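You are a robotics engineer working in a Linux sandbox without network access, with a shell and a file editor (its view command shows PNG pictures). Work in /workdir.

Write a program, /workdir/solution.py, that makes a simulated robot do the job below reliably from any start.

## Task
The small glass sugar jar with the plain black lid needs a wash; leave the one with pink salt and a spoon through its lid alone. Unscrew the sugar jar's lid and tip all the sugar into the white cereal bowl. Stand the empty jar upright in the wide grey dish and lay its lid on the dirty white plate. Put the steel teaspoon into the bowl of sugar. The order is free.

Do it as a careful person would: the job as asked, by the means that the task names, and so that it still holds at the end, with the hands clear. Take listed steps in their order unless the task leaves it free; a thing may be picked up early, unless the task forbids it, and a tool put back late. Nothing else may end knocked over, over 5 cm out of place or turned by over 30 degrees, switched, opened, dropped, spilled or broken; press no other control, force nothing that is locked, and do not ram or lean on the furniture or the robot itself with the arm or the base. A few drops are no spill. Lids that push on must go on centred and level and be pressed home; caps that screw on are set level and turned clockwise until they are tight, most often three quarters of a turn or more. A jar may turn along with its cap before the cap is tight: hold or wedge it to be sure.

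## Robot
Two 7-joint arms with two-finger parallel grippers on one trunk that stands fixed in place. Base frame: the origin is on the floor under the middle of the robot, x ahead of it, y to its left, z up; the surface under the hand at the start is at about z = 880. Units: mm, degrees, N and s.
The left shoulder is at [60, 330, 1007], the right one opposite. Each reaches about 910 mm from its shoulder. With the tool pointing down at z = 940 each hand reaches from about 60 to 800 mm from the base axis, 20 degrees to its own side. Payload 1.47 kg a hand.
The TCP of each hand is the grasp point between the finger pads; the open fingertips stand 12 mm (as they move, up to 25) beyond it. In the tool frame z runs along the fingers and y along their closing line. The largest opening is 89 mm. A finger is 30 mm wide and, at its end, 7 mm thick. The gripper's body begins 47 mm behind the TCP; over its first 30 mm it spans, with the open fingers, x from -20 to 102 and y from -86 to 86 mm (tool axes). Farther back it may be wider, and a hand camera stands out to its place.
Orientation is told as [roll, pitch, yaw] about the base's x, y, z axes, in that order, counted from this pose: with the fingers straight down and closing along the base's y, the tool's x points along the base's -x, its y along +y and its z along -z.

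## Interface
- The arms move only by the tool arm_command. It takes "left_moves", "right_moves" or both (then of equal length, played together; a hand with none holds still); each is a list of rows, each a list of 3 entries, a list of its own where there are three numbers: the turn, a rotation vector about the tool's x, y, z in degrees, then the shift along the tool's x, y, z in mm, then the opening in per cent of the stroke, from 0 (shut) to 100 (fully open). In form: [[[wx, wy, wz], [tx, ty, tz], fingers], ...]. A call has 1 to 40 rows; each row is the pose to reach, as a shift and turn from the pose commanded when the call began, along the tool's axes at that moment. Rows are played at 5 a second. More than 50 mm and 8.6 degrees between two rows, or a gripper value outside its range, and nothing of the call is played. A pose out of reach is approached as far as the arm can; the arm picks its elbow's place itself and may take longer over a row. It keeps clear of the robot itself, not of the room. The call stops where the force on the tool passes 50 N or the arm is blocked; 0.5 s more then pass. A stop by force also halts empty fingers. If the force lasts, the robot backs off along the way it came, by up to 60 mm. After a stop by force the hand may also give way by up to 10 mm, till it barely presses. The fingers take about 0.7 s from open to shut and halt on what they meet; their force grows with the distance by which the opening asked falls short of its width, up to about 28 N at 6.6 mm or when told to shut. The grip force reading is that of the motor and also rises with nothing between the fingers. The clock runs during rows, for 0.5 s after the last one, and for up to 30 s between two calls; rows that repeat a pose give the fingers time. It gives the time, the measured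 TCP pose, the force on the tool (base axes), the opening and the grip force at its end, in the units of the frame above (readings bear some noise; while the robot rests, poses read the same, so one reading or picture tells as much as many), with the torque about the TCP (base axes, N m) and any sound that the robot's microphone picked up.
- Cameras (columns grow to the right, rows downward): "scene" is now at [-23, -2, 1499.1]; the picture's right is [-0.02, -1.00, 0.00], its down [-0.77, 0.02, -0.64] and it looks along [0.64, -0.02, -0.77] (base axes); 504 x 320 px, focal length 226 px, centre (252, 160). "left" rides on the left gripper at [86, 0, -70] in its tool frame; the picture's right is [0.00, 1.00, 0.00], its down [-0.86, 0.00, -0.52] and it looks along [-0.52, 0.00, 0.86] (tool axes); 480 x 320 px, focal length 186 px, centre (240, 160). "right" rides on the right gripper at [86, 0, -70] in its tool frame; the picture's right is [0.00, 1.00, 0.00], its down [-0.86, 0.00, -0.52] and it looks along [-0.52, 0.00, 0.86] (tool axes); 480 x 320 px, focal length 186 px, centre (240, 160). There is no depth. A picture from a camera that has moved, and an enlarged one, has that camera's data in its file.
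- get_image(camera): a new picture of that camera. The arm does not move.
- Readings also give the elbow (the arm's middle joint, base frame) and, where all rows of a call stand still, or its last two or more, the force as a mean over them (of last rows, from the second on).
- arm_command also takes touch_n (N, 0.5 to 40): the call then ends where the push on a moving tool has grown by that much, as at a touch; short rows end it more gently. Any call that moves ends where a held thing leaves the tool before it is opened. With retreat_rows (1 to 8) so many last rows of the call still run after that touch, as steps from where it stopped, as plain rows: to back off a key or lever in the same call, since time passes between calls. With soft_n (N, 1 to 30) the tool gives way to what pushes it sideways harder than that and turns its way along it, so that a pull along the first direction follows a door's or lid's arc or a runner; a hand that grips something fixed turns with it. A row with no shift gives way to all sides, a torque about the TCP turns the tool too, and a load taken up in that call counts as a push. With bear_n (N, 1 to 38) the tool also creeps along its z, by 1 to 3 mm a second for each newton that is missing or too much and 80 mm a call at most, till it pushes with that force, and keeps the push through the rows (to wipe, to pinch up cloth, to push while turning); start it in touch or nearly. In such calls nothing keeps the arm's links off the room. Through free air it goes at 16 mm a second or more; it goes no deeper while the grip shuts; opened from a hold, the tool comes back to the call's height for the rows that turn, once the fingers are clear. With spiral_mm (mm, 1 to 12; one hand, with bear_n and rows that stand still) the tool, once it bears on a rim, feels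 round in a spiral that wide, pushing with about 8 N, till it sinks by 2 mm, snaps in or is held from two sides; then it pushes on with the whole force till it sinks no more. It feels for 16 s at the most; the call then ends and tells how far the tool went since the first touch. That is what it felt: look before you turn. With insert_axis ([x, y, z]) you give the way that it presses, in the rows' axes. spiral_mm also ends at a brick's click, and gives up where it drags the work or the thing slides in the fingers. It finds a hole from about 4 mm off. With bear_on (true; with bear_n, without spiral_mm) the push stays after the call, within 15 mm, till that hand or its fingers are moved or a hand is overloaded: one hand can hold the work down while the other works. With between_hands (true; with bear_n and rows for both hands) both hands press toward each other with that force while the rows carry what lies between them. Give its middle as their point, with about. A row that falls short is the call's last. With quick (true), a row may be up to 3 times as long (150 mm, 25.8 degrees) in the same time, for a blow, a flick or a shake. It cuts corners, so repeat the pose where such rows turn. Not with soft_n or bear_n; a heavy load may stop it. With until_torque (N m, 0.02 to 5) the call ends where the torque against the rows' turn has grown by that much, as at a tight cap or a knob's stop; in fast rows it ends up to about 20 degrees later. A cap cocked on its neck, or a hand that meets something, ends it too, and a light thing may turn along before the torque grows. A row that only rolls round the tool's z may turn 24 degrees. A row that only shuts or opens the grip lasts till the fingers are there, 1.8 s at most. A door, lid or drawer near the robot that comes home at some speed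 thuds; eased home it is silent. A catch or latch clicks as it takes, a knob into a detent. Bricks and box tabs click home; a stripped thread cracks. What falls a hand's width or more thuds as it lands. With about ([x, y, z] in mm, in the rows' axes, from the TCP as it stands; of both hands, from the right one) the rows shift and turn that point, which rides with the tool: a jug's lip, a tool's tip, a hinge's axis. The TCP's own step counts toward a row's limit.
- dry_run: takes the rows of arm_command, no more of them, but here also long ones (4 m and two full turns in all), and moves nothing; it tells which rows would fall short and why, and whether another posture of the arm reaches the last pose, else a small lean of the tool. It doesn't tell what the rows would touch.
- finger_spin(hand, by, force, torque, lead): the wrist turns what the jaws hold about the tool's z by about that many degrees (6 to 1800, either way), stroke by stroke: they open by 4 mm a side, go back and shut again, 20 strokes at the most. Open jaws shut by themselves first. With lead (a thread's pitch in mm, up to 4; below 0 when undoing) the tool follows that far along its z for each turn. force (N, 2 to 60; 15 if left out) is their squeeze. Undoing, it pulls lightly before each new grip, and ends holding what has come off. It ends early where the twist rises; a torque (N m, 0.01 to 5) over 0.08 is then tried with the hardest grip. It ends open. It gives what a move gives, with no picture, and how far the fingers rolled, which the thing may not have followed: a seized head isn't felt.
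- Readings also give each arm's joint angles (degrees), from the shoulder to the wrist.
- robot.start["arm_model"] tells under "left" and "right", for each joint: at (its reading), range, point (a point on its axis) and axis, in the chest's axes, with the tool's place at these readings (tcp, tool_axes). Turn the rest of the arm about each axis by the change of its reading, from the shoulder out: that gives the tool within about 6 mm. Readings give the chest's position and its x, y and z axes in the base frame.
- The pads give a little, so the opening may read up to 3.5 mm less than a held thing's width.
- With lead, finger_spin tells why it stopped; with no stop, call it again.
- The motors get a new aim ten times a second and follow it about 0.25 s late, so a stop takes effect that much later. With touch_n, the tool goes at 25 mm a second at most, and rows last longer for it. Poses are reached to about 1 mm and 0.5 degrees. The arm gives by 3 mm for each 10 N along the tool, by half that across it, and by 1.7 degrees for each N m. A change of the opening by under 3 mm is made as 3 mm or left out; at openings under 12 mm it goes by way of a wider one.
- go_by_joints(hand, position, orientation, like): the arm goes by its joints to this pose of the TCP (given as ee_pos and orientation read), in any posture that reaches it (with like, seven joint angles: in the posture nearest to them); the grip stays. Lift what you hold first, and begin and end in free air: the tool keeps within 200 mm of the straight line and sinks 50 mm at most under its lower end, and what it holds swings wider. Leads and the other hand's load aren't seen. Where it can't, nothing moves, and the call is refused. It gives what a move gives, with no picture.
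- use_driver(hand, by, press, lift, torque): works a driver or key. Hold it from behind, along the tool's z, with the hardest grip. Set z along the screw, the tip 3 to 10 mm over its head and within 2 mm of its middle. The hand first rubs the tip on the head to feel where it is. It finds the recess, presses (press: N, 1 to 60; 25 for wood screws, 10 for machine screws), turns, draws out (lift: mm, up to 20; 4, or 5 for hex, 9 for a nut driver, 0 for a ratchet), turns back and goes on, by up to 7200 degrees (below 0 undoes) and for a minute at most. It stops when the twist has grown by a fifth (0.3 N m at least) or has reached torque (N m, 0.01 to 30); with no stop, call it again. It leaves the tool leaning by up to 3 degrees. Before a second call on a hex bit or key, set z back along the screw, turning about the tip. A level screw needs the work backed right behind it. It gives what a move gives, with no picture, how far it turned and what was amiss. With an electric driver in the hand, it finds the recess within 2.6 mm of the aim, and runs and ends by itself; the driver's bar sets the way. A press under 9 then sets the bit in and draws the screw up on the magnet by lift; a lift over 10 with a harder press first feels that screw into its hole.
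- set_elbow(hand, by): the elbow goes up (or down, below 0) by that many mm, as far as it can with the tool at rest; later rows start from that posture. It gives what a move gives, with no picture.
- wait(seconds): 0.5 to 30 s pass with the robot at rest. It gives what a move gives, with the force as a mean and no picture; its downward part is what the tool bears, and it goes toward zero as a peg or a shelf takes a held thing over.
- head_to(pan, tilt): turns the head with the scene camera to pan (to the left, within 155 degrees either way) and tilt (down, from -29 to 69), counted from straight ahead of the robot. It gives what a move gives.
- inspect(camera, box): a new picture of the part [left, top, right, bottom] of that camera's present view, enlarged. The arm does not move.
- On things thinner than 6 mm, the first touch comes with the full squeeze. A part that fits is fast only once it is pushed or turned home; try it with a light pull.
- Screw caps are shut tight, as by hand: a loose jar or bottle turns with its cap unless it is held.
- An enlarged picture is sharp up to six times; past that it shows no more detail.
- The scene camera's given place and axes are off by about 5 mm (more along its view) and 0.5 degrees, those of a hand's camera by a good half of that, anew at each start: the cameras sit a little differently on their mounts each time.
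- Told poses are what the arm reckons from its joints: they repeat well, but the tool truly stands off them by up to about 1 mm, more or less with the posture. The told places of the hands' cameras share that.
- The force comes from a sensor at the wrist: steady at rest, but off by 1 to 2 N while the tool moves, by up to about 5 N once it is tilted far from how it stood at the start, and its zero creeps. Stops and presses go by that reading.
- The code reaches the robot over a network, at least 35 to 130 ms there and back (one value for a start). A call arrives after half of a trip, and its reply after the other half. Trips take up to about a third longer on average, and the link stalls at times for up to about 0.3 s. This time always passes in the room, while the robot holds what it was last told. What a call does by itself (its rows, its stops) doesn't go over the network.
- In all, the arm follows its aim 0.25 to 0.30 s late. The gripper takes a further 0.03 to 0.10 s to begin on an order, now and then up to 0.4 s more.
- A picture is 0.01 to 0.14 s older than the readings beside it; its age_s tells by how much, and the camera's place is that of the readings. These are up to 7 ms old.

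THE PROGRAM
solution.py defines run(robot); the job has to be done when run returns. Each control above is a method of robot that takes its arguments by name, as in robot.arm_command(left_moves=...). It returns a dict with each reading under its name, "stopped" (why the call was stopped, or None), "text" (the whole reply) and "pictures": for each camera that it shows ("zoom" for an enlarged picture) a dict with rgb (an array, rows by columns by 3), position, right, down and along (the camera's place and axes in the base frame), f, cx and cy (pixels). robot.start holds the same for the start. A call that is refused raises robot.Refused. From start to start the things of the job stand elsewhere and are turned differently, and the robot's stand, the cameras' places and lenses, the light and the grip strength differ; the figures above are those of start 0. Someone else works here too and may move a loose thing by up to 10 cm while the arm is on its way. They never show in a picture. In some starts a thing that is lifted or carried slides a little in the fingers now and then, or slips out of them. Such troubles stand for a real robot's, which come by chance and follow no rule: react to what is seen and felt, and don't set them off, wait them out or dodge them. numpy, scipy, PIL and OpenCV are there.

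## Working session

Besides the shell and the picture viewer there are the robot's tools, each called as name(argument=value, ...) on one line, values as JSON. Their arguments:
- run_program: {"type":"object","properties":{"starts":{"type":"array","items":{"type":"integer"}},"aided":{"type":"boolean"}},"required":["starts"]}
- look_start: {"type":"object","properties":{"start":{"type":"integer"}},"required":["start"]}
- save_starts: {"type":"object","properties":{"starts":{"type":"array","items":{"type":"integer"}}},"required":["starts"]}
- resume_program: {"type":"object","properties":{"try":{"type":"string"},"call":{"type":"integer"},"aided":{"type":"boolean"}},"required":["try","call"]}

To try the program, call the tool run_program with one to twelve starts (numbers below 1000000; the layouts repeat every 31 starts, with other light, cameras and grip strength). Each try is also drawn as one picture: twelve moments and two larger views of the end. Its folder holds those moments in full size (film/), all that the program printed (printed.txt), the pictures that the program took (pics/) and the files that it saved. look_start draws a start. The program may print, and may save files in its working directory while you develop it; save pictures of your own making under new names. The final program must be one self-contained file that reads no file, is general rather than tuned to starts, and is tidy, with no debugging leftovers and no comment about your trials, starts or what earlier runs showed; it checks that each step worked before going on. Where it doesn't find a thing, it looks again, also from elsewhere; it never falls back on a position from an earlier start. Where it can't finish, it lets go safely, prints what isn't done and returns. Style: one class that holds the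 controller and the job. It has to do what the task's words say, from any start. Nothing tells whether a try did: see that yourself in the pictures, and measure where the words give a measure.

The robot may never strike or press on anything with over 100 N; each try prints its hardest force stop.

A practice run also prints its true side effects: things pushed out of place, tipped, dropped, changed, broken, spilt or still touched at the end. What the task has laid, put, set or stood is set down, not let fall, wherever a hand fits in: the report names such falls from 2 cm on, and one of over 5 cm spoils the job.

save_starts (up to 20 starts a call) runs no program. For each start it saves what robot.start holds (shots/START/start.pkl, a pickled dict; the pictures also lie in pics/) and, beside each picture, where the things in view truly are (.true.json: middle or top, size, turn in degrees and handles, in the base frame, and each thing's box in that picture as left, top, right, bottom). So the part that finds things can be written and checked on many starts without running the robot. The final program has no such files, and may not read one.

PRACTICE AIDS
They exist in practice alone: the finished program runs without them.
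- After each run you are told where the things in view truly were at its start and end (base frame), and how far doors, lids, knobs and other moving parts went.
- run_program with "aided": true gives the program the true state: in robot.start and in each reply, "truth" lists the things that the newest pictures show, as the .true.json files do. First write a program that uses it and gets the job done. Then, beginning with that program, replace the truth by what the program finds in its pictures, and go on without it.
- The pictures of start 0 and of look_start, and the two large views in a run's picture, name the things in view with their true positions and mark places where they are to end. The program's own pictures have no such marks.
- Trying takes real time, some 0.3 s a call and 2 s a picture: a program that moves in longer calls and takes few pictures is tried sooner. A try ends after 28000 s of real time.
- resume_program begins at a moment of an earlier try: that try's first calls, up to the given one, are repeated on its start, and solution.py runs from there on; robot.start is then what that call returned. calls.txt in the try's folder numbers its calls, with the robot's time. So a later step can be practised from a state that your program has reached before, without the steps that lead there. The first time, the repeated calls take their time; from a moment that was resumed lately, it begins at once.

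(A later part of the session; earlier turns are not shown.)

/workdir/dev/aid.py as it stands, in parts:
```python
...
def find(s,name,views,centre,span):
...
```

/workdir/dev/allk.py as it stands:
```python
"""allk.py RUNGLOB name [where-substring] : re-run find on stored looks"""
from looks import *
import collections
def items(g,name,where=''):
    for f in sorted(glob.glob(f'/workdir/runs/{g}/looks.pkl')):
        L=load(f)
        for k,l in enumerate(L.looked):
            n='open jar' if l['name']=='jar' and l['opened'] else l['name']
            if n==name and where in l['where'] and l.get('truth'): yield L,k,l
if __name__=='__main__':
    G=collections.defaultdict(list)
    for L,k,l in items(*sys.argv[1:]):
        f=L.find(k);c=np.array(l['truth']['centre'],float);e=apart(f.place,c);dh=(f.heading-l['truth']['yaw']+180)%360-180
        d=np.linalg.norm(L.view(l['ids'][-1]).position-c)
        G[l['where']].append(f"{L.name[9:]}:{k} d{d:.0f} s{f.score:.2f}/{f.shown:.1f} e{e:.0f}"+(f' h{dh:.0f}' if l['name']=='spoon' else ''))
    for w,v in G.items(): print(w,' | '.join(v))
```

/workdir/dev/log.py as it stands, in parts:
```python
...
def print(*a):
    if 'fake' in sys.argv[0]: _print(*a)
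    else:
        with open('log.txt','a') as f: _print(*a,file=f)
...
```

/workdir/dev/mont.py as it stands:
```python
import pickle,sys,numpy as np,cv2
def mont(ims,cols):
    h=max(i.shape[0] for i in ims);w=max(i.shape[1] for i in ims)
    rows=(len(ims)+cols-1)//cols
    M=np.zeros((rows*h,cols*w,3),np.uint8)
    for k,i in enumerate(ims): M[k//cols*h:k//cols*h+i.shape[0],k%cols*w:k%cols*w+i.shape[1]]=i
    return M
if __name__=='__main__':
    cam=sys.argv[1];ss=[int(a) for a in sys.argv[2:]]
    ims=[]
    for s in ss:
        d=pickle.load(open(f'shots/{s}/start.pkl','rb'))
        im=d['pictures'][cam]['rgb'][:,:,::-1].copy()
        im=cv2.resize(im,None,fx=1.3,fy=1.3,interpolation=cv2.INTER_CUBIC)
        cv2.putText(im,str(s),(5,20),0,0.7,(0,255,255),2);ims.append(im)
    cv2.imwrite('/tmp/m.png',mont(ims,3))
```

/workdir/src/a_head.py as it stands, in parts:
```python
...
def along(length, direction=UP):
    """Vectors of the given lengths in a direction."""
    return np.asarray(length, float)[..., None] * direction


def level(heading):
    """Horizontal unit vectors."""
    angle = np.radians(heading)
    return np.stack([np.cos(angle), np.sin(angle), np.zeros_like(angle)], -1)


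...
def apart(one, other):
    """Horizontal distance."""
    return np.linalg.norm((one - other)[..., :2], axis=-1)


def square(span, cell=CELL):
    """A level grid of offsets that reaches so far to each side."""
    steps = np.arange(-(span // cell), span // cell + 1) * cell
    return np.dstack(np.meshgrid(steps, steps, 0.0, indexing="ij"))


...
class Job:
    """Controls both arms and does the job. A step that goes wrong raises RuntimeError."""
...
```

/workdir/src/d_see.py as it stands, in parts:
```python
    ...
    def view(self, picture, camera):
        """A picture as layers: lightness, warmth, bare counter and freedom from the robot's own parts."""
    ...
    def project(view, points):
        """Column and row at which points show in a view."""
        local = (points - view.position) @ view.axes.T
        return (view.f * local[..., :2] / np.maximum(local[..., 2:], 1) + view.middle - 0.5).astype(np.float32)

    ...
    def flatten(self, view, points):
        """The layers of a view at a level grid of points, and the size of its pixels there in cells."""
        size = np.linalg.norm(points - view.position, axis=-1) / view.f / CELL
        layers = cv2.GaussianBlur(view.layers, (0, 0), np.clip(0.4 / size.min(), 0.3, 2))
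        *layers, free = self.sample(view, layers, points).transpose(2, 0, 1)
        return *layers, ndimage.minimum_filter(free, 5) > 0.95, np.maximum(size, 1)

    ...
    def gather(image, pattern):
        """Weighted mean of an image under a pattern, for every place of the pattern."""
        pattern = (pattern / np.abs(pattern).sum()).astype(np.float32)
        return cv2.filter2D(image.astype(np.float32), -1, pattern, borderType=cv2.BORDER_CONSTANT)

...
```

View /tmp/m.png

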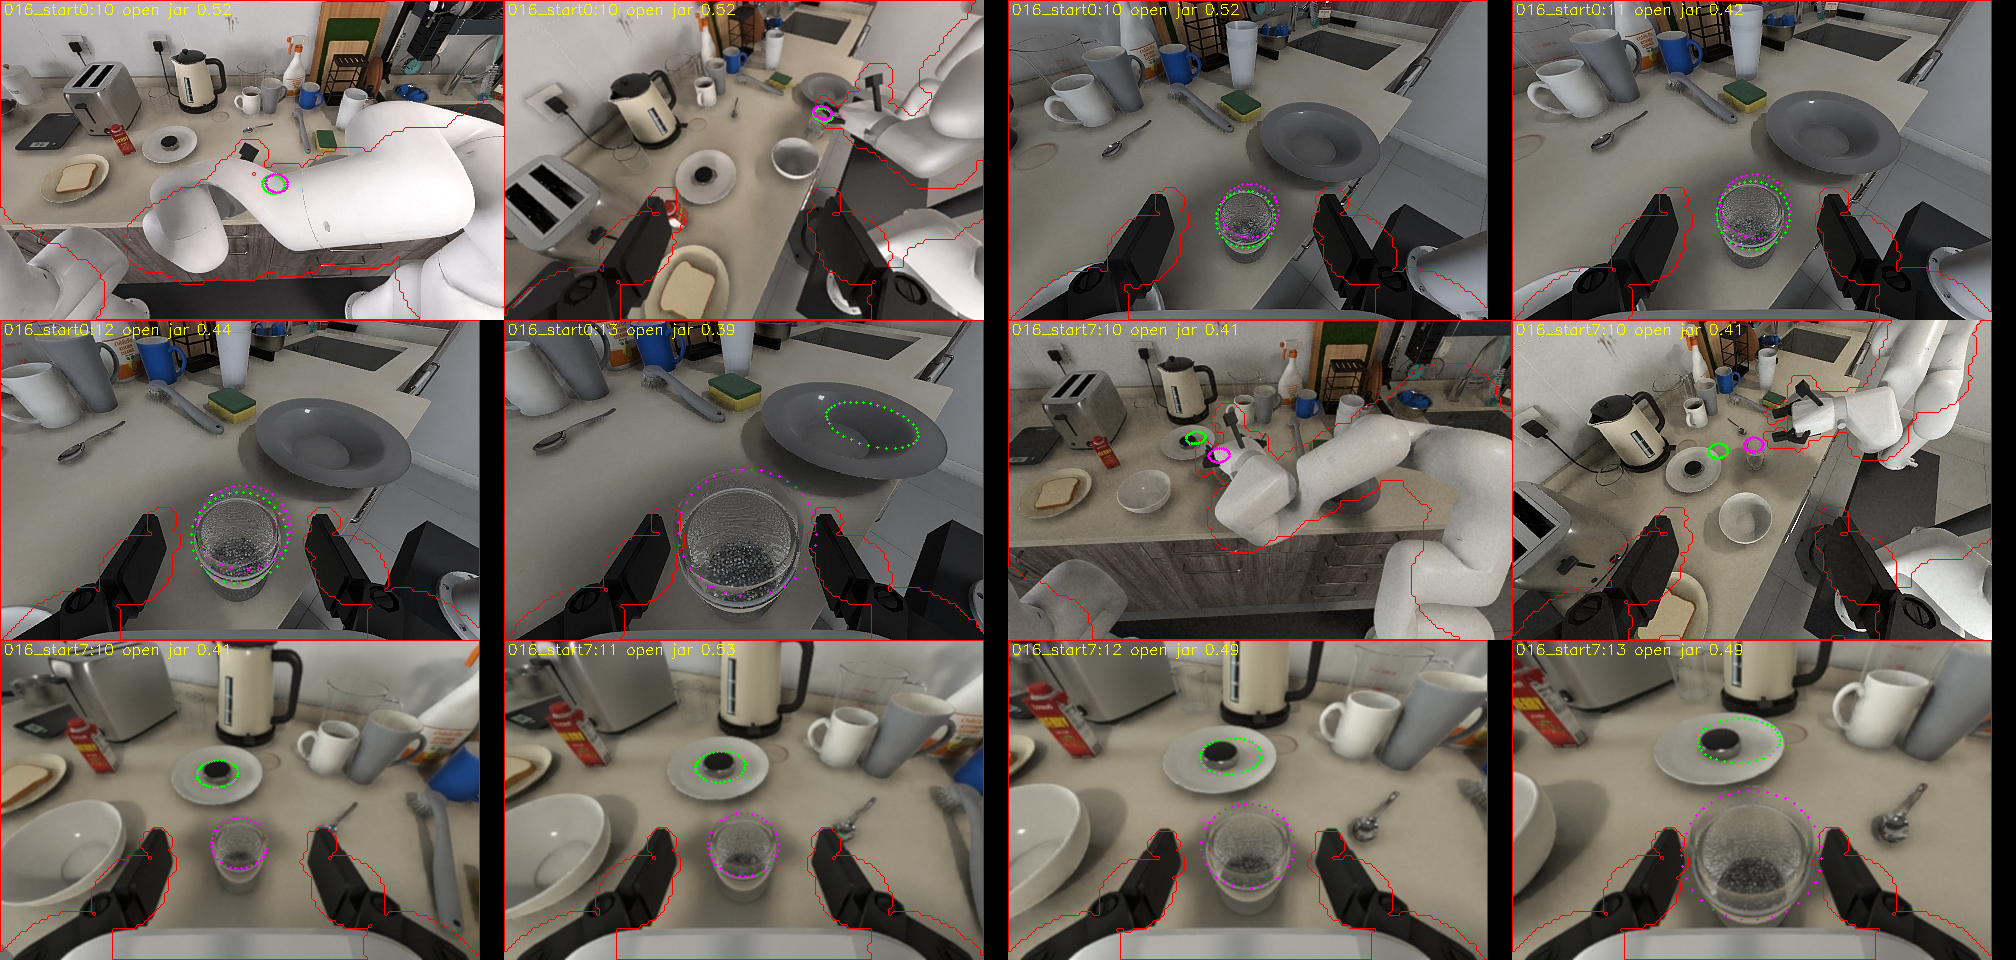

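```bash
cd /workdir/dev && cat > t10.py <<'E'
from allk import *
# mean oriented-edge evidence for rings (r,h) about the true axis, and crops
R=np.arange(10,42,.5);H=np.arange(0,116,1.);A=np.arange(0,360,6.)
acc=[];crops=[]
for L,k,l in items('016_*','open jar','hold_jar'):
    if 'approach' in l['where']: continue
    v=L.view(l['ids'][-1]);j=L.job;c=np.r_[l['truth']['centre'][:2],880.]
    g=v.layers[...,0];gx=ndimage.gaussian_filter(g,.8,(0,1));gy=ndimage.gaussian_filter(g,.8,(1,0))
    E=np.zeros((len(H),len(R)))
    for a,h in enumerate(H):
        X=c+along(h)+R[:,None,None]*level(A)[None];u=j.project(v,X);t=j.project(v,X+level(A+90)[None])-u;t/=np.linalg.norm(t,axis=-1,keepdims=True)
        sx=cv2.remap(gx,u,None,1);sy=cv2.remap(gy,u,None,1);n=sx*t[...,1]-sy*t[...,0];tt=sx*t[...,0]+sy*t[...,1]
        E[a]=((n**2-tt**2)/(n**2+tt**2+.012**2)).mean(1)
    acc.append(E)
    if k%3==0 and len(crops)<8:
        u=j.project(v,c+along(70));s=int(100*v.f/np.linalg.norm(v.position-c-along(70))*.8)
        crops.append(cv2.resize(cv2.getRectSubPix(v.rgb[:,:,::-1].copy(),(2*s,2*s),tuple(map(float,u))),(400,400),interpolation=cv2.INTER_CUBIC))
E=np.mean(acc,0);print(len(acc),E.max())
mx=(E==ndimage.maximum_filter(E,(5,5)))&(E>.2)
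for a,b in zip(*np.nonzero(mx)): print('h',H[a],'r',R[b],round(E[a,b],2))
crops=crops[:7]+[cv2.resize(cv2.applyColorMap(np.uint8(np.clip(E[::-1]/E.max(),0,1)*255),cv2.COLORMAP_JET),(400,400),interpolation=0)]
cv2.imwrite('/tmp/m.png',mont(crops,4))
E
python t10.py
```

```text
36 0.5470133382413123
h 0.0 r 34.0 0.34
h 8.0 r 35.5 0.33
h 23.0 r 36.0 0.28
h 27.0 r 25.5 0.35
h 30.0 r 33.0 0.21
h 35.0 r 19.5 0.23
h 35.0 r 27.0 0.32
h 36.0 r 24.5 0.32
h 39.0 r 32.0 0.26
h 39.0 r 37.5 0.24
h 44.0 r 26.0 0.3
h 45.0 r 19.0 0.21
h 47.0 r 30.0 0.31
h 49.0 r 38.5 0.21
h 51.0 r 27.5 0.27
h 52.0 r 31.0 0.3
h 56.0 r 28.5 0.29
h 58.0 r 41.0 0.22
h 60.0 r 32.0 0.33
h 83.0 r 33.0 0.55
h 93.0 r 26.5 0.43
h 102.0 r 29.5 0.36
```

View /tmp/m.png

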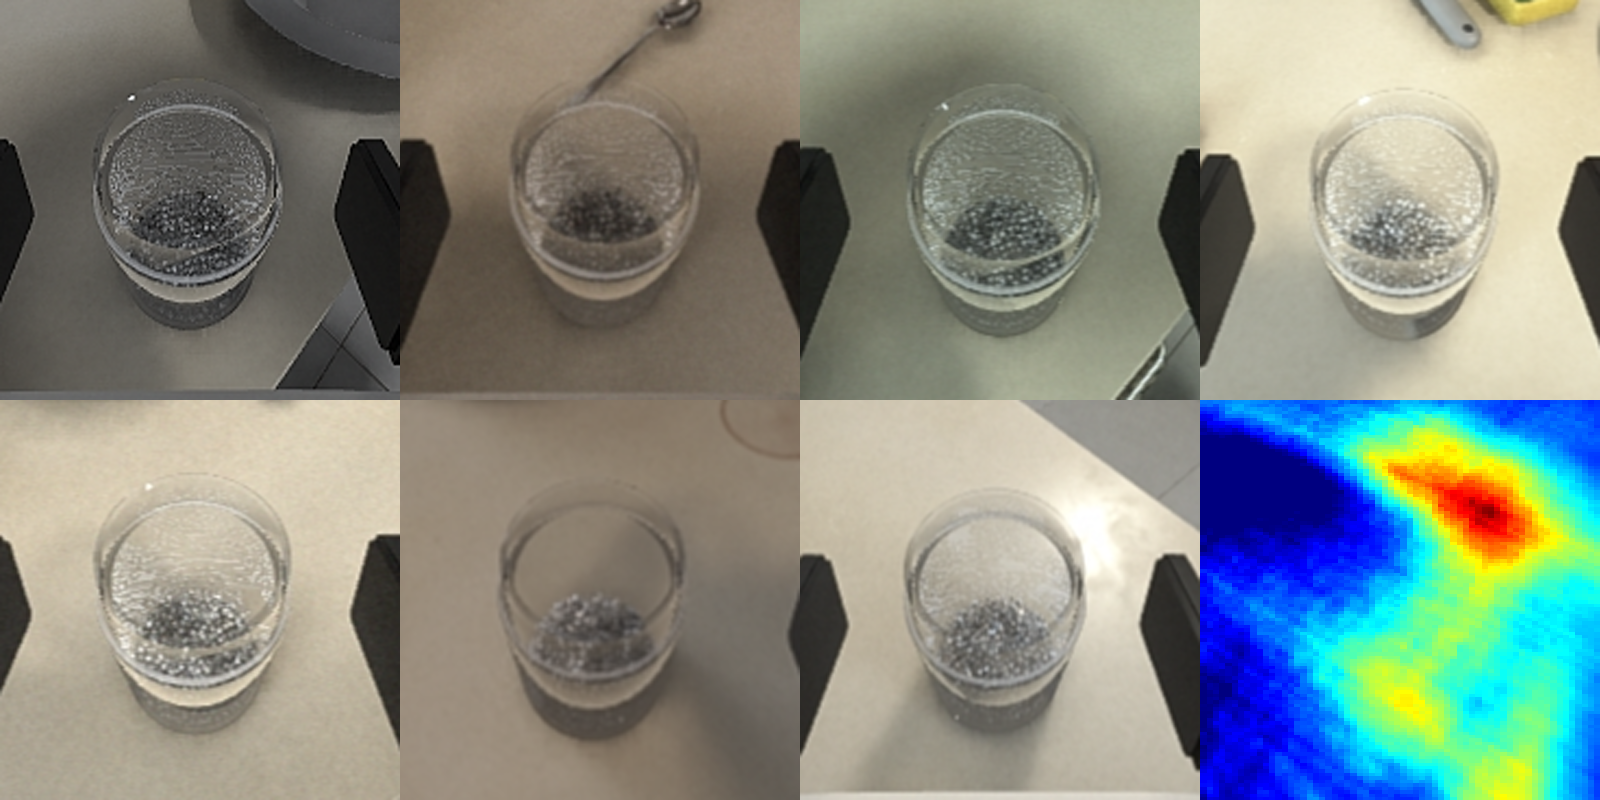

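```bash
cd /workdir/dev && for n in jar spoon lid; do echo "#### $n"; python allk.py '016_*' $n; done
```

```text
#### jar
survey 0:3 d564 s0.73/4.8 e3 | 10:3 d616 s0.87/4.5 e1 | 11:3 d619 s0.78/4.4 e3 | 14:3 d553 s0.85/4.4 e3 | 15:3 d608 s0.84/4.4 e3 | 20:3 d591 s0.71/4.5 e4 | 20:14 d769 s0.81/3.0 e4 | 20:21 d770 s0.81/3.0 e3 | 20:28 d770 s0.79/3.0 e3 | 27:3 d672 s0.86/4.8 e3 | 3:3 d603 s0.86/4.3 e1 | 6:3 d574 s0.61/4.3 e2 | 7:3 d632 s0.86/4.7 e3 | 8:3 d574 s0.82/4.6 e6 | 9:3 d533 s0.86/4.6 e3
unscrew/hold_jar/approach 0:4 d224 s0.65/1.0 e4 | 10:4 d242 s0.76/1.5 e2 | 11:4 d224 s0.69/1.1 e4 | 14:4 d245 s0.75/1.5 e8 | 15:4 d244 s0.72/1.5 e2 | 20:4 d651 s0.53/3.0 e4 | 20:8 d240 s0.77/1.9 e3 | 20:15 d240 s0.78/1.8 e3 | 20:22 d240 s0.77/1.8 e3 | 20:29 d250 s0.77/2.4 e3 | 27:4 d243 s0.75/1.8 e5 | 3:4 d753 s0.77/3.0 e4 | 3:8 d243 s0.73/1.4 e3 | 6:4 d240 s0.56/1.0 e5 | 7:4 d243 s0.76/2.0 e1 | 8:4 d261 s0.73/2.9 e2 | 8:8 d241 s0.75/1.3 e3 | 9:4 d262 s0.79/3.0 e3 | 9:8 d242 s0.74/1.4 e8
unscrew/hold_jar/close_in 0:5 d188 s0.67/1.0 e4 | 0:6 d152 s0.57/0.7 e6 | 0:7 d119 s0.52/0.7 e4 | 10:5 d200 s0.66/1.0 e2 | 10:6 d159 s0.63/0.9 e1 | 10:7 d117 s0.60/0.7 e2 | 11:5 d188 s0.68/1.0 e5 | 11:6 d153 s0.57/0.7 e3 | 11:7 d118 s0.61/0.7 e2 | 14:5 d204 s0.65/1.0 e9 | 14:6 d164 s0.63/0.9 e8 | 14:7 d122 s0.49/0.8 e10 | 15:5 d202 s0.65/1.0 e2 | 15:6 d160 s0.66/0.9 e3 | 15:7 d117 s0.58/0.7 e5 | 20:5 d218 s0.06/1.0 e77 | 20:6 d177 s0.08/1.0 e4 | 20:7 d136 s0.03/0.6 e6 | 20:9 d200 s0.66/1.0 e3 | 20:10 d159 s0.64/0.9 e2 | 20:16 d200 s0.66/1.0 e3 | 20:17 d159 s0.63/0.8 e2 | 20:23 d199 s0.66/1.0 e3 | 20:24 d159 s0.65/0.9 e1 | 20:30 d206 s0.66/1.0 e4 | 20:31 d163 s0.65/1.0 e3 | 20:32 d118 s0.44/0.7 e3 | 27:5 d203 s0.66/1.0 e6 | 27:6 d162 s0.66/0.9 e3 | 27:7 d119 s0.57/0.7 e3 | 3:5 d220 s0.64/1.0 e5 |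 3:6 d179 s0.67/0.9 e4 | 3:7 d137 s0.55/0.6 e3 | 3:9 d202 s0.65/1.0 e3 | 3:10 d160 s0.65/0.9 e1 | 3:11 d118 s0.61/0.8 e1 | 6:5 d199 s0.56/1.0 e4 | 6:6 d159 s0.53/0.8 e5 | 6:7 d119 s0.41/0.7 e11 | 7:5 d201 s0.63/1.0 e1 | 7:6 d159 s0.63/0.9 e1 | 7:7 d119 s0.54/0.7 e2 | 8:5 d220 s0.65/1.0 e2 | 8:6 d178 s0.66/0.9 e3 | 8:7 d137 s0.49/0.6 e1 | 8:9 d200 s0.64/1.0 e3 | 8:10 d159 s0.61/0.8 e5 | 8:11 d120 s0.46/0.7 e8 | 9:5 d220 s0.65/1.0 e4 | 9:6 d179 s0.66/1.0 e4 | 9:7 d137 s0.52/0.6 e3 | 9:9 d203 s0.63/1.0 e8 | 9:10 d163 s0.64/0.8 e7 | 9:11 d121 s0.45/0.7 e13
unscrew 0:8 d184 s0.12/0.0 e100 | 10:8 d186 s0.10/0.0 e12 | 11:8 d186 s0.04/0.0 e89 | 14:8 d182 s0.19/0.0 e6 | 15:8 d186 s0.06/0.0 e119 | 20:33 d185 s0.08/0.0 e44 | 27:8 d184 s0.08/0.0 e145 | 3:12 d186 s0.07/0.0 e128 | 6:8 d186 s0.07/0.0 e98 | 7:8 d184 s0.07/0.0 e43 | 8:12 d186 s0.28/0.0 e118 | 9:12 d185 s0.22/0.0 e110
#### spoon
survey 0:22 d793 s0.76/3.0 e6 h-5 | 10:22 d808 s0.69/3.0 e4 h1 | 11:22 d806 s0.79/3.0 e4 h-3 | 14:22 d774 s0.76/3.0 e3 h3 | 14:31 d797 s0.76/3.0 e3 h1 | 15:22 d728 s0.74/3.0 e6 h0 | 20:47 d721 s0.78/3.0 e4 h-1 | 27:22 d1082 s0.70/3.0 e9 h4 | 3:26 d742 s0.80/3.0 e2 h-0 | 6:22 d765 s0.77/3.0 e6 h-0 | 7:22 d816 s0.72/3.0 e3 h-3 | 7:31 d764 s0.73/3.0 e4 h-1 | 8:26 d735 s0.68/3.0 e5 h4 | 9:26 d811 s0.66/3.0 e4 h3
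fetch_spoon/approach 0:23 d198 s0.51/2.9 e3 h-1 | 10:23 d808 s0.47/2.7 e4 h-2 | 11:23 d194 s0.46/2.7 e3 h2 | 14:23 d207 s0.34/2.4 e3 h3 | 14:32 d797 s0.59/2.7 e1 h1 | 15:23 d202 s0.69/3.0 e4 h1 | 20:48 d196 s0.61/3.0 e2 h1 | 27:23 d1082 s0.68/2.8 e6 h3 | 3:27 d205 s0.50/2.9 e3 h-2 | 6:23 d765 s0.67/2.6 e2 h0 | 7:23 d191 s0.47/3.0 e6 h4 | 7:32 d195 s0.59/3.0 e1 h-3 | 8:27 d194 s0.43/2.8 e3 h-2 | 9:27 d209 s0.35/2.8 e4 h0
fetch_spoon/close_in 0:24 d165 s0.39/0.9 e1 h-1 | 0:25 d133 s0.29/0.7 e2 h-1 | 10:24 d164 s0.46/0.9 e5 h-2 | 10:25 d131 s0.36/0.7 e5 h-2 | 11:24 d162 s0.33/0.9 e1 h3 | 11:25 d131 s0.25/0.7 e6 h3 | 14:24 d175 s0.35/0.7 e4 h3 | 14:25 d146 s0.26/0.5 e6 h177 | 14:33 d162 s0.58/0.9 e2 h1 | 14:34 d132 s0.46/0.7 e4 h1 | 15:24 d172 s0.26/0.8 e9 h-179 | 15:25 d145 s0.25/0.5 e13 h-179 | 20:49 d162 s0.34/0.9 e2 h-5 | 20:50 d131 s0.23/0.7 e6 h1 | 27:24 d160 s0.50/0.9 e6 h3 | 27:25 d129 s0.41/0.7 e3 h3 | 3:28 d175 s0.28/0.7 e7 h178 | 3:29 d145 s0.28/0.5 e13 h178 | 6:24 d163 s0.49/0.9 e2 h-0 | 6:25 d131 s0.38/0.7 e2 h-0 | 7:24 d154 s0.26/1.0 e9 h4 | 7:25 d105 s0.19/0.7 e134 h21 | 7:33 d161 s0.36/0.9 e2 h-3 | 7:34 d131 s0.35/0.7 e2 h-3 | 8:28 d162 s0.40/0.9 e5 h-2 | 8:29 d131 s0.31/0.7 e6 h4 | 9:28 d179 s0.38/0.7 e1 h-180 | 9:29 d149 s0.29/0.5 e5 h-180
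#### lid
survey 0:21 d984 s0.77/3.0 e7 | 0:31 d983 s0.79/3.0 e6 | 10:21 d1023 s0.80/3.0 e3 | 10:31 d1023 s0.78/3.0 e2 | 11:21 d943 s0.78/3.0 e5 | 11:31 d942 s0.80/3.0 e5 | 14:21 d985 s0.73/2.7 e3 | 14:30 d984 s0.73/2.7 e3 | 14:40 d984 s0.75/2.7 e2 | 15:21 d936 s0.78/3.0 e6 | 15:31 d936 s0.79/3.0 e6 | 20:46 d1021 s0.82/2.1 e3 | 20:56 d1020 s0.81/2.2 e4 | 27:21 d1280 s0.38/1.6 e3 | 27:32 d1280 s0.49/1.0 e3 | 3:25 d951 s0.79/3.0 e2 | 3:35 d951 s0.79/3.0 e2 | 6:21 d973 s0.82/2.6 e7 | 6:31 d973 s0.82/2.6 e5 | 7:21 d989 s0.72/3.0 e5 | 7:30 d989 s0.75/3.0 e5 | 7:40 d990 s0.76/3.0 e5 | 8:25 d1011 s0.75/3.0 e5 | 8:35 d1011 s0.77/3.0 e6 | 9:25 d991 s0.77/3.0 e3 | 9:35 d991 s0.79/3.0 e4
```

```bash
cd /workdir/dev && python looks.py 4 016_start14:24 016_start14:25 016_start15:24 016_start20:49 016_start20:50 016_start7:24 016_start7:25 016_start11:24 016_start20:5 016_start20:7 016_start6:7 016_start9:11 016_start0:8 016_start14:8 016_start14:7 016_start27:8
```

```text
(no output)
```

View /tmp/m.png

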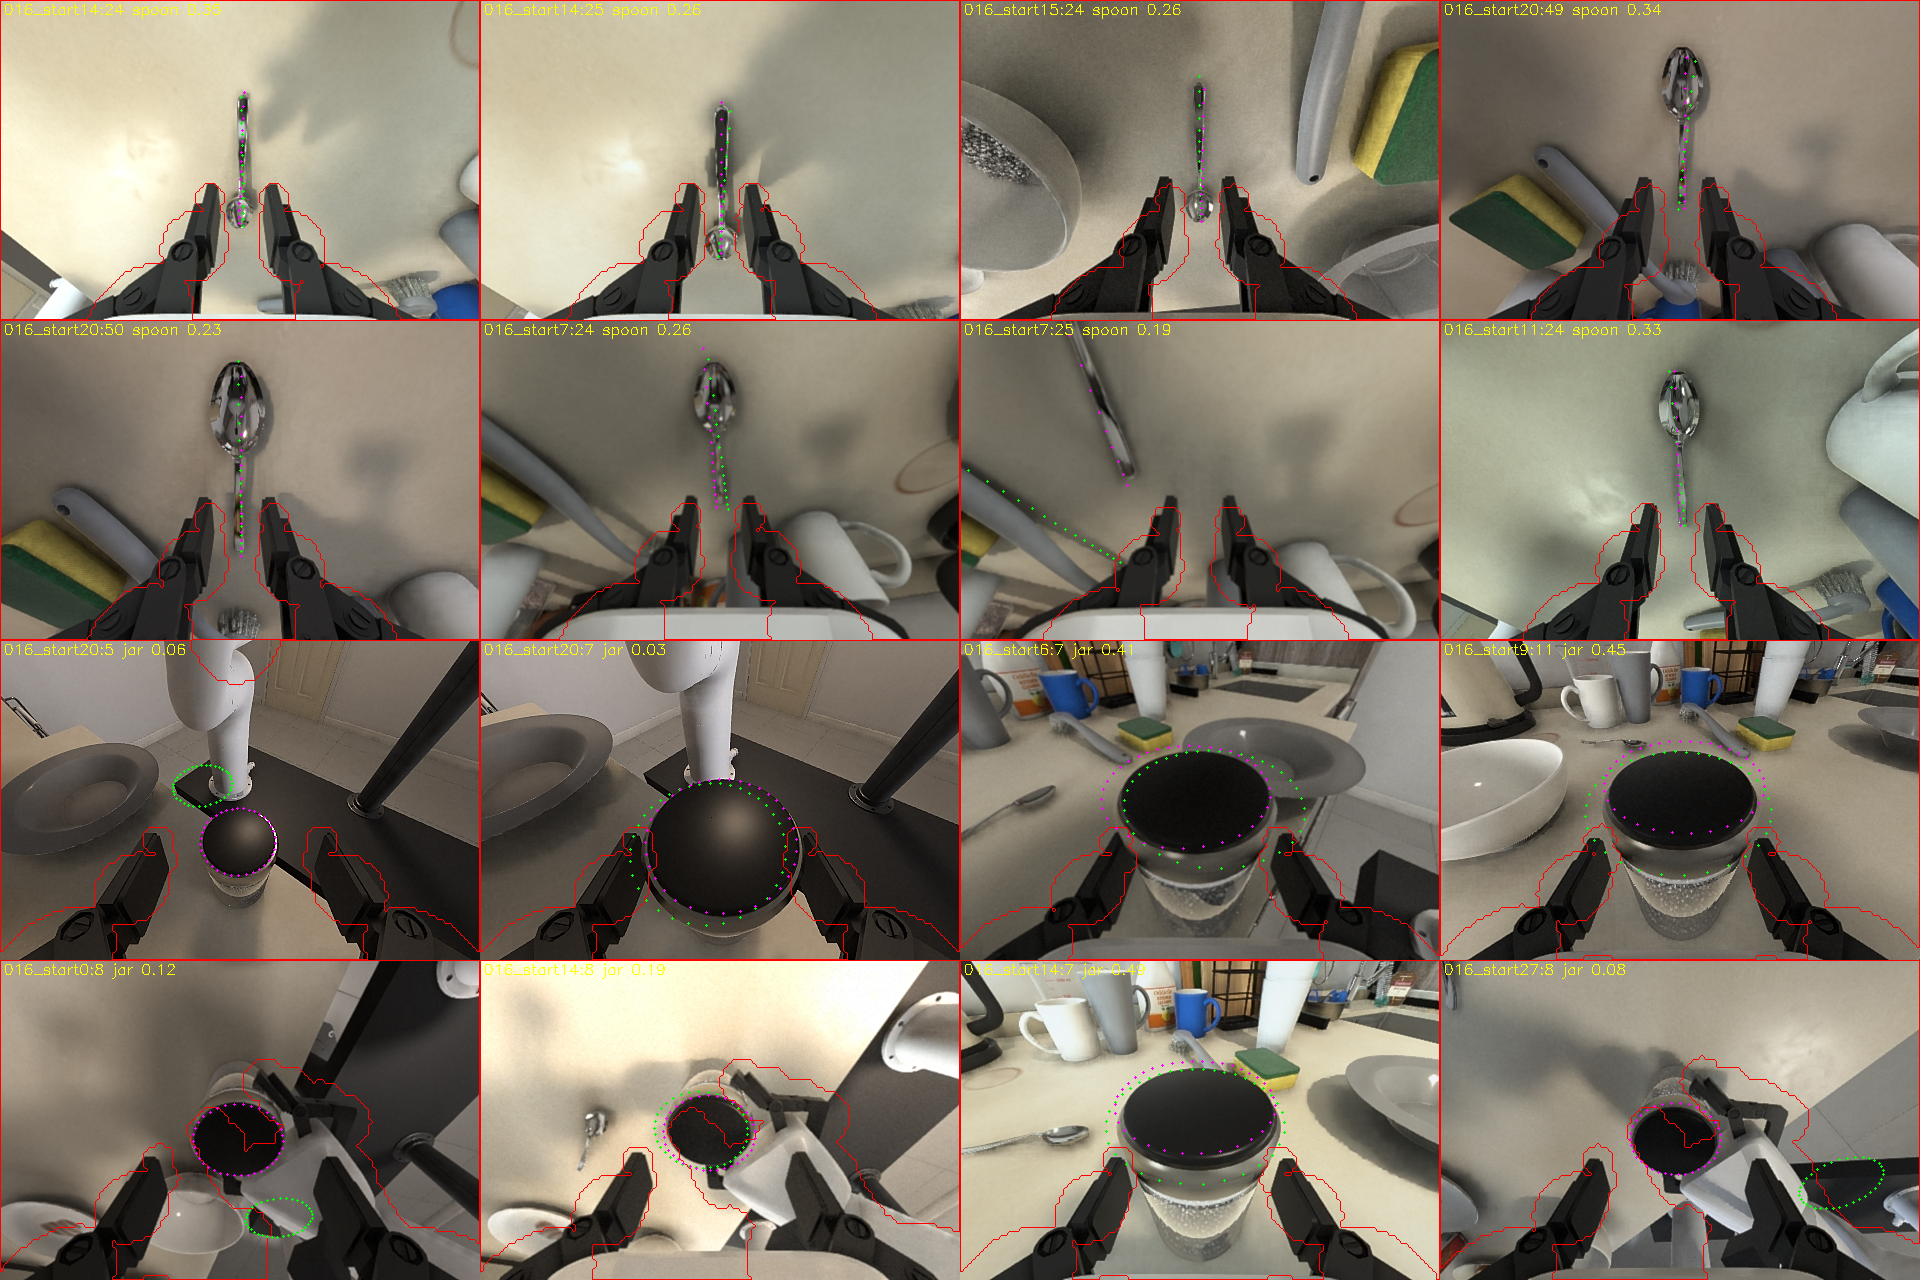

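```bash
cd /workdir/dev && cat > t10.py <<'E'
from allk import *
def rings(name,where,R,H,lo,hi,cam=None,signed=False):
    A=np.arange(0,360,6.);acc=[]
    for L,k,l in items('016_*',name,where):
      for i in l['ids']:
        v=L.view(i);j=L.job;c=np.r_[l['truth']['centre'][:2],880.]
        if not lo<np.linalg.norm(v.position-c-along(50))<hi or (cam and v.cam!=cam): continue
        g=v.layers[...,0];gx=ndimage.gaussian_filter(g,.8,(0,1));gy=ndimage.gaussian_filter(g,.8,(1,0))
        E=np.zeros((len(H),len(R)))
        for a,h in enumerate(H):
            X=c+along(h)+R[:,None,None]*level(A)[None];u=j.project(v,X);t=j.project(v,X+level(A+90)[None])-u;t/=np.linalg.norm(t,axis=-1,keepdims=True)+1e-9
            sx=cv2.remap(gx,u,None,1);sy=cv2.remap(gy,u,None,1);n=sx*t[...,1]-sy*t[...,0];tt=sx*t[...,0]+sy*t[...,1]
            E[a]=np.abs(n.mean(1)) if signed else ((n**2-tt**2)/(n**2+tt**2+.012**2)).mean(1)
        acc.append(E)
    E=np.mean(acc,0);mx=(E==ndimage.maximum_filter(E,(7,7)))&(E>.5*E.max())
    print(name,where,lo,hi,len(acc),sorted([(round(float(E[a,b]),2),'h%d r%.1f'%(H[a],R[b])) for a,b in zip(*np.nonzero(mx))])[::-1][:5])
R=np.arange(20,42,.5);H=np.arange(70,120,1.)
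for s in(0,1):
    rings('jar','hold_jar',R,H,0,170,signed=s);rings('jar','hold_jar',R,H,170,300,signed=s);rings('jar','survey',R,H,300,900,signed=s)
rings('open jar','survey',R,np.arange(0,120,1.),300,1000);rings('open jar','survey',R,np.arange(0,120,1.),300,1000,'scene')
E
python t10.py; for n in bowl dish plate; do echo "#### $n"; python allk.py '016_*' $n | grep -v ^survey; done
```

```text
jar hold_jar 0 170 31 [(0.55, 'h107 r32.0')]
jar hold_jar 170 300 42 [(0.78, 'h108 r31.5')]
jar survey 300 900 69 [(0.7, 'h109 r29.5')]
jar hold_jar 0 170 31 [(0.1, 'h113 r29.5'), (0.1, 'h107 r32.5')]
jar hold_jar 170 300 42 [(0.23, 'h107 r31.5')]
jar survey 300 900 69 [(0.31, 'h111 r30.0')]
open jar survey 300 1000 65 [(0.39, 'h89 r30.0'), (0.32, 'h9 r33.0'), (0.32, 'h13 r32.0'), (0.23, 'h3 r41.5'), (0.2, 'h68 r20.5')]
open jar survey 300 1000 24 [(0.27, 'h97 r33.5'), (0.27, 'h91 r27.5'), (0.27, 'h90 r30.0'), (0.27, 'h6 r38.5'), (0.27, 'h3 r35.0')]
#### bowl
pour/approach 0:14 d246 s0.50/0.8 e16 | 10:14 d245 s0.46/0.7 e10 | 11:14 d247 s0.38/0.6 e16 | 14:14 d246 s0.46/0.7 e12 | 15:14 d248 s0.48/0.3 e30 | 20:39 d248 s0.59/1.3 e4 | 27:14 d1059 s0.34/0.7 e2 | 3:18 d246 s0.43/0.5 e8 | 6:14 d247 s0.48/0.5 e11 | 7:14 d246 s0.27/0.5 e9 | 8:18 d246 s0.47/0.6 e12 | 9:18 d247 s0.45/0.4 e12
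pour 0:15 d158 s0.69/1.3 e4 | 10:15 d158 s0.63/1.2 e5 | 11:15 d160 s0.59/1.2 e4 | 14:15 d160 s0.64/1.1 e4 | 15:15 d160 s0.54/0.8 e9 | 20:40 d159 s0.54/1.6 e3 | 27:15 d1059 s0.55/0.9 e2 | 3:19 d160 s0.61/1.0 e3 | 6:15 d159 s0.64/1.1 e5 | 7:15 d160 s0.54/0.7 e6 | 8:19 d164 s0.65/1.2 e2 | 9:19 d159 s0.61/1.1 e2
dip_spoon/approach 0:26 d149 s0.65/1.6 e2 | 10:26 d933 s0.61/2.1 e5 | 11:26 d145 s0.55/1.8 e7 | 14:35 d905 s0.54/1.4 e3 | 15:26 d226 s0.48/2.1 e11 | 20:51 d144 s0.45/1.2 e6 | 27:26 d1059 s0.53/1.7 e11 | 27:27 d1059 s0.49/2.1 e5 | 3:30 d227 s0.56/1.5 e2 | 6:26 d785 s0.53/1.8 e3 | 7:35 d144 s0.67/1.7 e3 | 8:30 d142 s0.54/1.9 e8 | 9:30 d224 s0.62/1.9 e3
#### dish
stand_jar/approach 0:16 d263 s0.51/0.7 e8 | 10:16 d258 s0.50/0.7 e11 | 11:16 d258 s0.56/1.3 e16 | 14:16 d260 s0.41/0.7 e59 | 15:16 d261 s0.47/0.7 e2 | 20:41 d259 s0.48/1.6 e14 | 27:16 d825 s0.61/1.5 e6 | 3:20 d260 s0.52/1.1 e4 | 6:16 d263 s0.54/1.0 e8 | 7:16 d258 s0.48/0.7 e9 | 8:20 d271 s0.63/1.4 e8 | 9:20 d257 s0.55/1.2 e5
#### plate
unscrew/lay_lid/approach 0:9 d470 s0.62/1.6 e9 | 10:9 d354 s0.66/2.2 e8 | 11:9 d391 s0.70/2.0 e4 | 14:9 d501 s0.59/1.6 e4 | 15:9 d341 s0.75/1.9 e4 | 20:34 d375 s0.57/2.6 e4 | 27:9 d523 s0.70/1.3 e5 | 3:13 d348 s0.73/2.0 e5 | 6:9 d470 s0.69/1.6 e1 | 7:9 d317 s0.72/2.6 e4 | 8:13 d467 s0.67/1.7 e1 | 9:13 d471 s0.62/1.6 e4
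```

```bash
cd /workdir && grep -E "unscrew|comes_off| grip (left|right)" runs/016_start14/log.txt | grep -v find | cut -c1-150 | head -32
```

```text
        true jar err [-7.8, 2.1] 0 score 0.75 shown 1.51 4 unscrew/hold_jar/approach
        true jar err [-8.3, 2.5] 0 score 0.65 shown 1.00 5 unscrew/hold_jar/close_in
        true jar err [-7.1, 2.9] 0 score 0.63 shown 0.88 6 unscrew/hold_jar/close_in
        true jar err [-8.9, 3.8] 0 score 0.49 shown 0.76 7 unscrew/hold_jar/close_in
    60.6 grip right [375.1, -161.7, 936.4] F [0.0, -0.5, -0.2] T [-0.05, -0.03, 0.03] w 65.6 28.5 
    70.4 unscrew left [379.0, -163.6, 1026.3] F [-0.3, 0.4, -0.1] T [-0.06, -0.05, 0.0] w 88.8 0.2 
!! poor jar err [6.1, -0.6] 0 score 0.19 shown 0.02 8 unscrew
    71.3 unscrew left [388.5, -167.4, 1026.4] F [-0.2, 0.2, -0.7] T [-0.04, -0.04, 0.01] w 88.8 0.0 
    72.4 unscrew left [388.5, -167.6, 991.2] F [0.0, -0.1, -0.2] T [0.02, -0.01, 0.0] w 88.8 0.1 
    74.1 grip left [388.2, -167.4, 991.6] F [-1.4, -1.5, 0.0] T [-0.05, 0.0, 0.04] w 66.7 27.6 
    77.2 unscrew left [387.9, -168.0, 992.6] F [-1.6, -1.4, 2.5] T [-0.02, -0.04, -0.04] w 66.7 27.2 
    79.7 comes_off left [388.0, -168.2, 992.8] F [0.1, -2.3, -1.6] T [0.26, 0.2, 0.02] w 66.7 28.0 
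    82.3 unscrew left [388.9, -167.5, 992.1] F [0.0, 0.2, 0.0] T [-0.04, -0.01, 0.0] w 88.8 0.0 
    84.1 grip left [388.1, -167.8, 992.6] F [-1.4, -0.9, 2.7] T [0.05, -0.04, 0.03] w 66.4 28.0 
    87.1 unscrew left [388.4, -168.0, 993.5] F [-2.1, 1.1, 3.8] T [-0.01, -0.04, -0.07] w 66.4 27.7 
    91.8 unscrew left [388.5, -167.3, 1030.4] F [-0.2, 0.1, -1.0] T [-0.01, -0.05, 0.0] w 66.4 27.6 
        true plate err [2.6, 3.5] 0 score 0.59 shown 1.58 9 unscrew/lay_lid/approach
    113.6 unscrew right [327.7, -140.0, 1046.6] F [0.2, -0.4, -0.3] T [-0.01, -0.02, 0.01] w 88.8 0.1 
    133.4 grip right [384.5, -166.0, 957.6] F [0.0, 0.1, -0.5] T [-0.04, -0.05, -0.01] w 65.1 27.6 
    218.8 grip right [533.5, -11.4, 907.2] F [-0.3, 0.5, 0.0] T [-0.08, -0.05, 0.0] w 7.6 27.9 
    258.0 grip left [542.3, 23.6, 906.9] F [0.0, -0.2, -0.3] T [0.04, -0.02, 0.0] w 7.6 27.7 
```

```bash
cd /workdir/dev && cat > t11.py <<'E'
from allk import *
crops=[];seen=set()
for L,k,l in items('016_*','open jar','survey'):
    if L.name in seen or len(seen)>7: continue
    seen.add(L.name)
    for i in l['ids']:
        v=L.view(i);j=L.job;c=np.r_[l['truth']['centre'][:2],886.]
        u=j.project(v,c+along(50));s=int(130*v.f/np.linalg.norm(v.position-c-along(70)))
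        crops.append(cv2.resize(cv2.getRectSubPix(v.rgb[:,:,::-1].copy(),(2*s,2*s),tuple(map(float,u))),(250,250),interpolation=cv2.INTER_CUBIC))
cv2.imwrite('/tmp/m.png',mont(crops,6))
E
python t11.py
```

```text
(no output)
```

View /tmp/m.png

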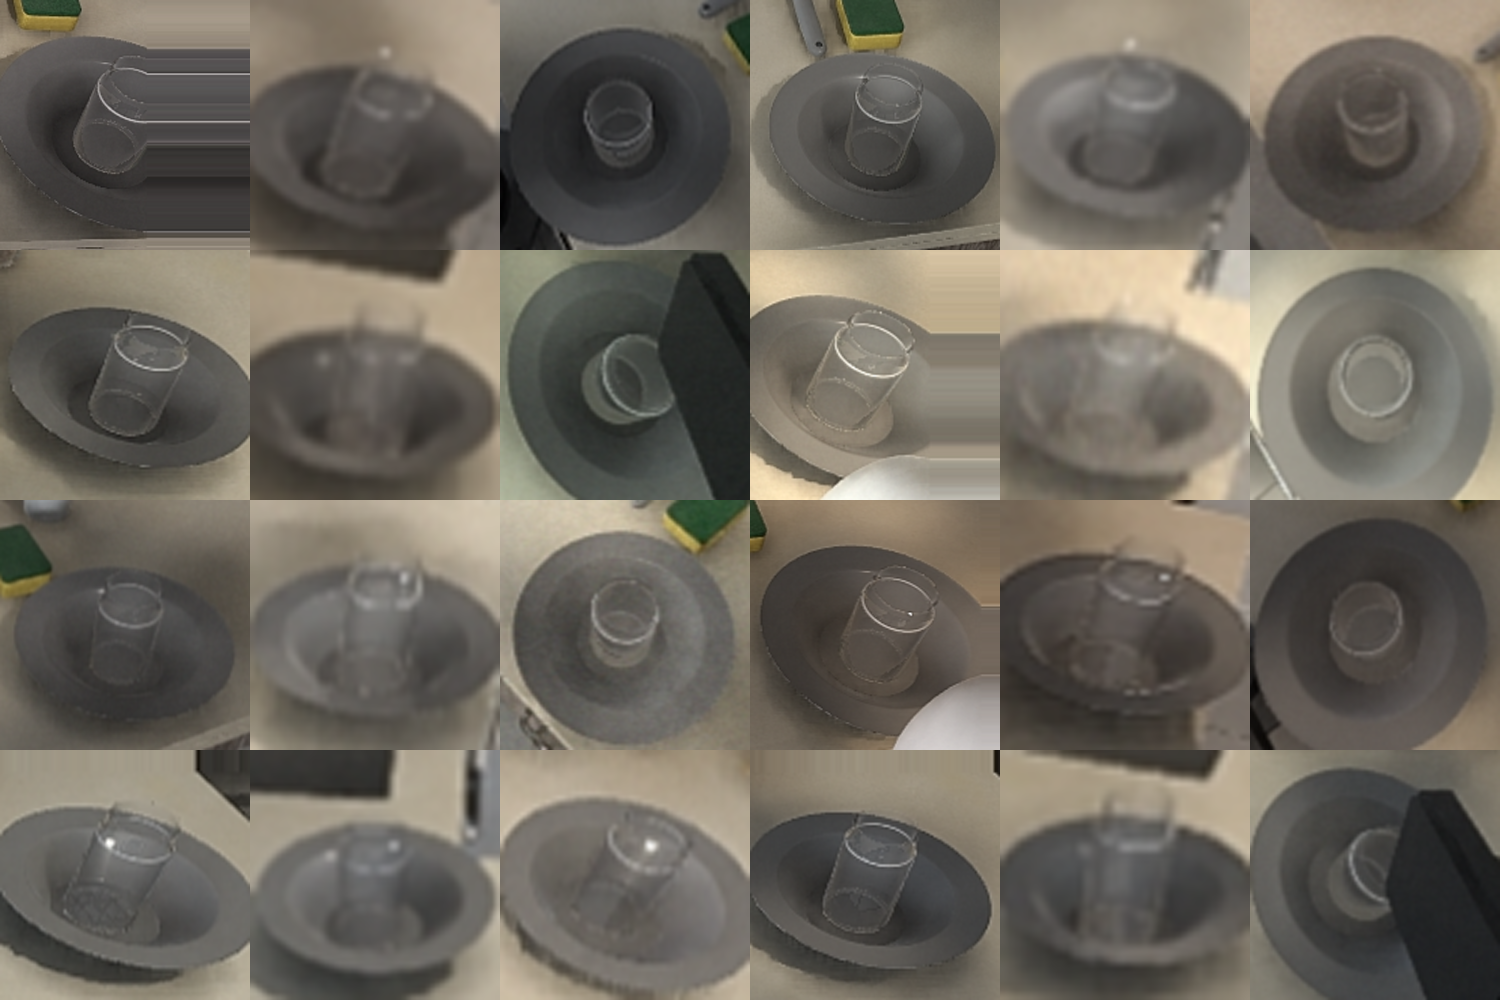

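```bash
cd /workdir/dev && cat > t12.py <<'E'
from allk import *
def mk(rings,kind,eps=.01,blur=.7,wid=1.5,geo=True):
    def match_round(self,name,view,points):
        fits=[]
        for (radius,height,k,w) in rings:
            light,warm,_,free,size=self.flatten(view,points+along(height))
            offsets=square(radius+25)@(1,1j,0);out=np.abs(offsets)-radius;ring=np.exp(-(out/wid)**2/2);across=ring*np.exp(2j*np.angle(offsets))
            if k=='e':
                slopes=[size*(ndimage.gaussian_filter(layer,b,(1,0))+1j*ndimage.gaussian_filter(layer,b,(0,1))) for layer,b in((light,.7),(2*warm,1.2))]
                edges=free*np.sum(np.square(slopes),0)/(np.sum(np.abs(slopes)**2,0)+.012**2)
            else:
                g=light-kind*warm
                xx,xy,yy=(ndimage.gaussian_filter(g,blur,o) for o in((2,0),(1,1),(0,2)))
                c=size*(yy-xx-2j*xy)*(xx+yy<0)
                edges=free*c/np.sqrt(np.abs(c)**2+eps**2)
            fit=np.maximum(0,self.gather(edges.real,across.real)+self.gather(edges.imag,across.imag))*2/np.pi
            fits.append(fit)
            if len(fits)==1: seen=self.gather(free,ring)
        W=np.array([r[3] for r in rings])[:,None,None]
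        return (np.prod((np.array(fits)+.02)**W,0) if geo else np.sum(np.array(fits)*W,0))[None],seen
    return match_round
def test(label,fn,D,wide=False):
    S.Job.match_round=fn;G=collections.defaultdict(list)
    for L,k,l in D:
        l=dict(l)
        if wide:
            if l['where']!='survey': continue
            L.job.opened=True;f=L.job.find(l['name'],[L.view(i) for i in l['ids']],L.job.middle,450)
        else: f=L.find(k)
        c=np.array(l['truth']['centre'],float);d=apart(f.points,c)
        t=(f.map*(d<10)).max();fa=(f.map*(d>25)).max();dd=np.linalg.norm(L.view(l['ids'][-1]).position-c)
        G[l['where'][-8:]+('<' if dd<150 else '')].append((t,fa,apart(f.place,c)))
    print(label,' || '.join(f'{w} t{np.min(v,0)[0]:.2f}/{np.median(v,0)[0]:.2f} f{np.median(v,0)[1]:.2f}/{np.max(v,0)[1]:.2f} r{np.min(np.array(v)[:,0]/np.array(v)[:,1]):.2f} e{np.median(v,0)[2]:.0f}/{np.sort(np.array(v)[:,2])[-2]:.0f}' for w,v in G.items()))
if __name__=='__main__':
    D=list(items('016_*','open jar'))
    test('e84',mk([(33,84,'e',1)],0),D)
    for r,h in((31,86),(32,85),(33,84),(30,88)): test(f'r{r},{h}',mk([(r,h,'r',1)],0),D)
    test('r warm',mk([(32,85,'r',1)],1),D)
    test('r eps.03',mk([(32,85,'r',1)],0,eps=.03),D)
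    test('r blur1',mk([(32,85,'r',1)],0,blur=1),D)
    test('r+e',mk([(32,85,'r',.5),(33,84,'e',.5)],0),D)
    test('r+foot',mk([(32,85,'r',.6),(33,6,'e',.4)],0),D)
    test('r+e+foot',mk([(32,85,'r',.4),(33,84,'e',.3),(33,6,'e',.3)],0),D)
E
python t12.py
```

```text
e84 approach t0.41/0.48 f0.39/0.51 r0.81 e4/7 || close_in t0.36/0.42 f0.29/0.58 r0.76 e4/150 || close_in< t0.28/0.36 f0.37/0.50 r0.68 e109/149 || survey t0.27/0.58 f0.41/0.53 r0.72 e6/32
r31,86 approach t0.26/0.31 f0.39/0.51 r0.66 e26/140 || close_in t0.22/0.26 f0.32/0.53 r0.50 e25/150 || close_in< t0.18/0.30 f0.30/0.47 r0.52 e61/161 || survey t0.34/0.54 f0.33/0.46 r0.88 e5/57
r32,85 approach t0.23/0.31 f0.38/0.50 r0.60 e25/141 || close_in t0.22/0.26 f0.30/0.53 r0.46 e22/137 || close_in< t0.17/0.27 f0.30/0.43 r0.50 e106/158 || survey t0.33/0.49 f0.33/0.40 r0.88 e4/57
r33,84 approach t0.23/0.32 f0.37/0.47 r0.49 e24/133 || close_in t0.20/0.27 f0.28/0.53 r0.40 e15/149 || close_in< t0.18/0.26 f0.29/0.43 r0.52 e96/129 || survey t0.32/0.39 f0.32/0.42 r0.85 e5/101
r30,88 approach t0.27/0.30 f0.40/0.53 r0.61 e28/140 || close_in t0.20/0.27 f0.33/0.56 r0.40 e26/151 || close_in< t0.20/0.28 f0.31/0.49 r0.52 e123/167 || survey t0.32/0.50 f0.32/0.47 r0.85 e6/27
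r warm approach t0.23/0.32 f0.37/0.48 r0.70 e27/140 || close_in t0.20/0.26 f0.30/0.53 r0.49 e19/137 || close_in< t0.19/0.28 f0.31/0.43 r0.57 e121/160 || survey t0.33/0.49 f0.32/0.40 r0.92 e4/55
r eps.03 approach t0.20/0.28 f0.29/0.46 r0.61 e27/140 || close_in t0.19/0.23 f0.23/0.43 r0.55 e12/161 || close_in< t0.16/0.24 f0.25/0.33 r0.54 e10/132 || survey t0.32/0.47 f0.28/0.35 r0.99 e4/12
r blur1 approach t0.27/0.33 f0.37/0.50 r0.59 e26/140 || close_in t0.24/0.29 f0.31/0.53 r0.52 e24/161 || close_in< t0.22/0.31 f0.30/0.46 r0.60 e9/151 || survey t0.32/0.55 f0.32/0.40 r0.94 e4/98
r+e approach t0.27/0.33 f0.32/0.47 r0.67 e7/145 || close_in t0.24/0.30 f0.24/0.55 r0.58 e6/151 || close_in< t0.19/0.27 f0.29/0.42 r0.57 e9/127 || survey t0.27/0.50 f0.31/0.40 r0.78 e4/58
r+foot approach t0.29/0.37 f0.31/0.38 r0.94 e4/10 || close_in t0.23/0.31 f0.21/0.25 r1.06 e5/10 || close_in< t0.23/0.32 f0.20/0.25 r1.14 e4/9 || survey t0.24/0.44 f0.25/0.32 r0.97 e4/11
r+e+foot approach t0.29/0.38 f0.29/0.34 r1.06 e4/7 || close_in t0.26/0.31 f0.20/0.26 r1.19 e5/9 || close_in< t0.25/0.31 f0.18/0.23 r1.09 e5/10 || survey t0.22/0.47 f0.25/0.32 r0.91 e4/68
```

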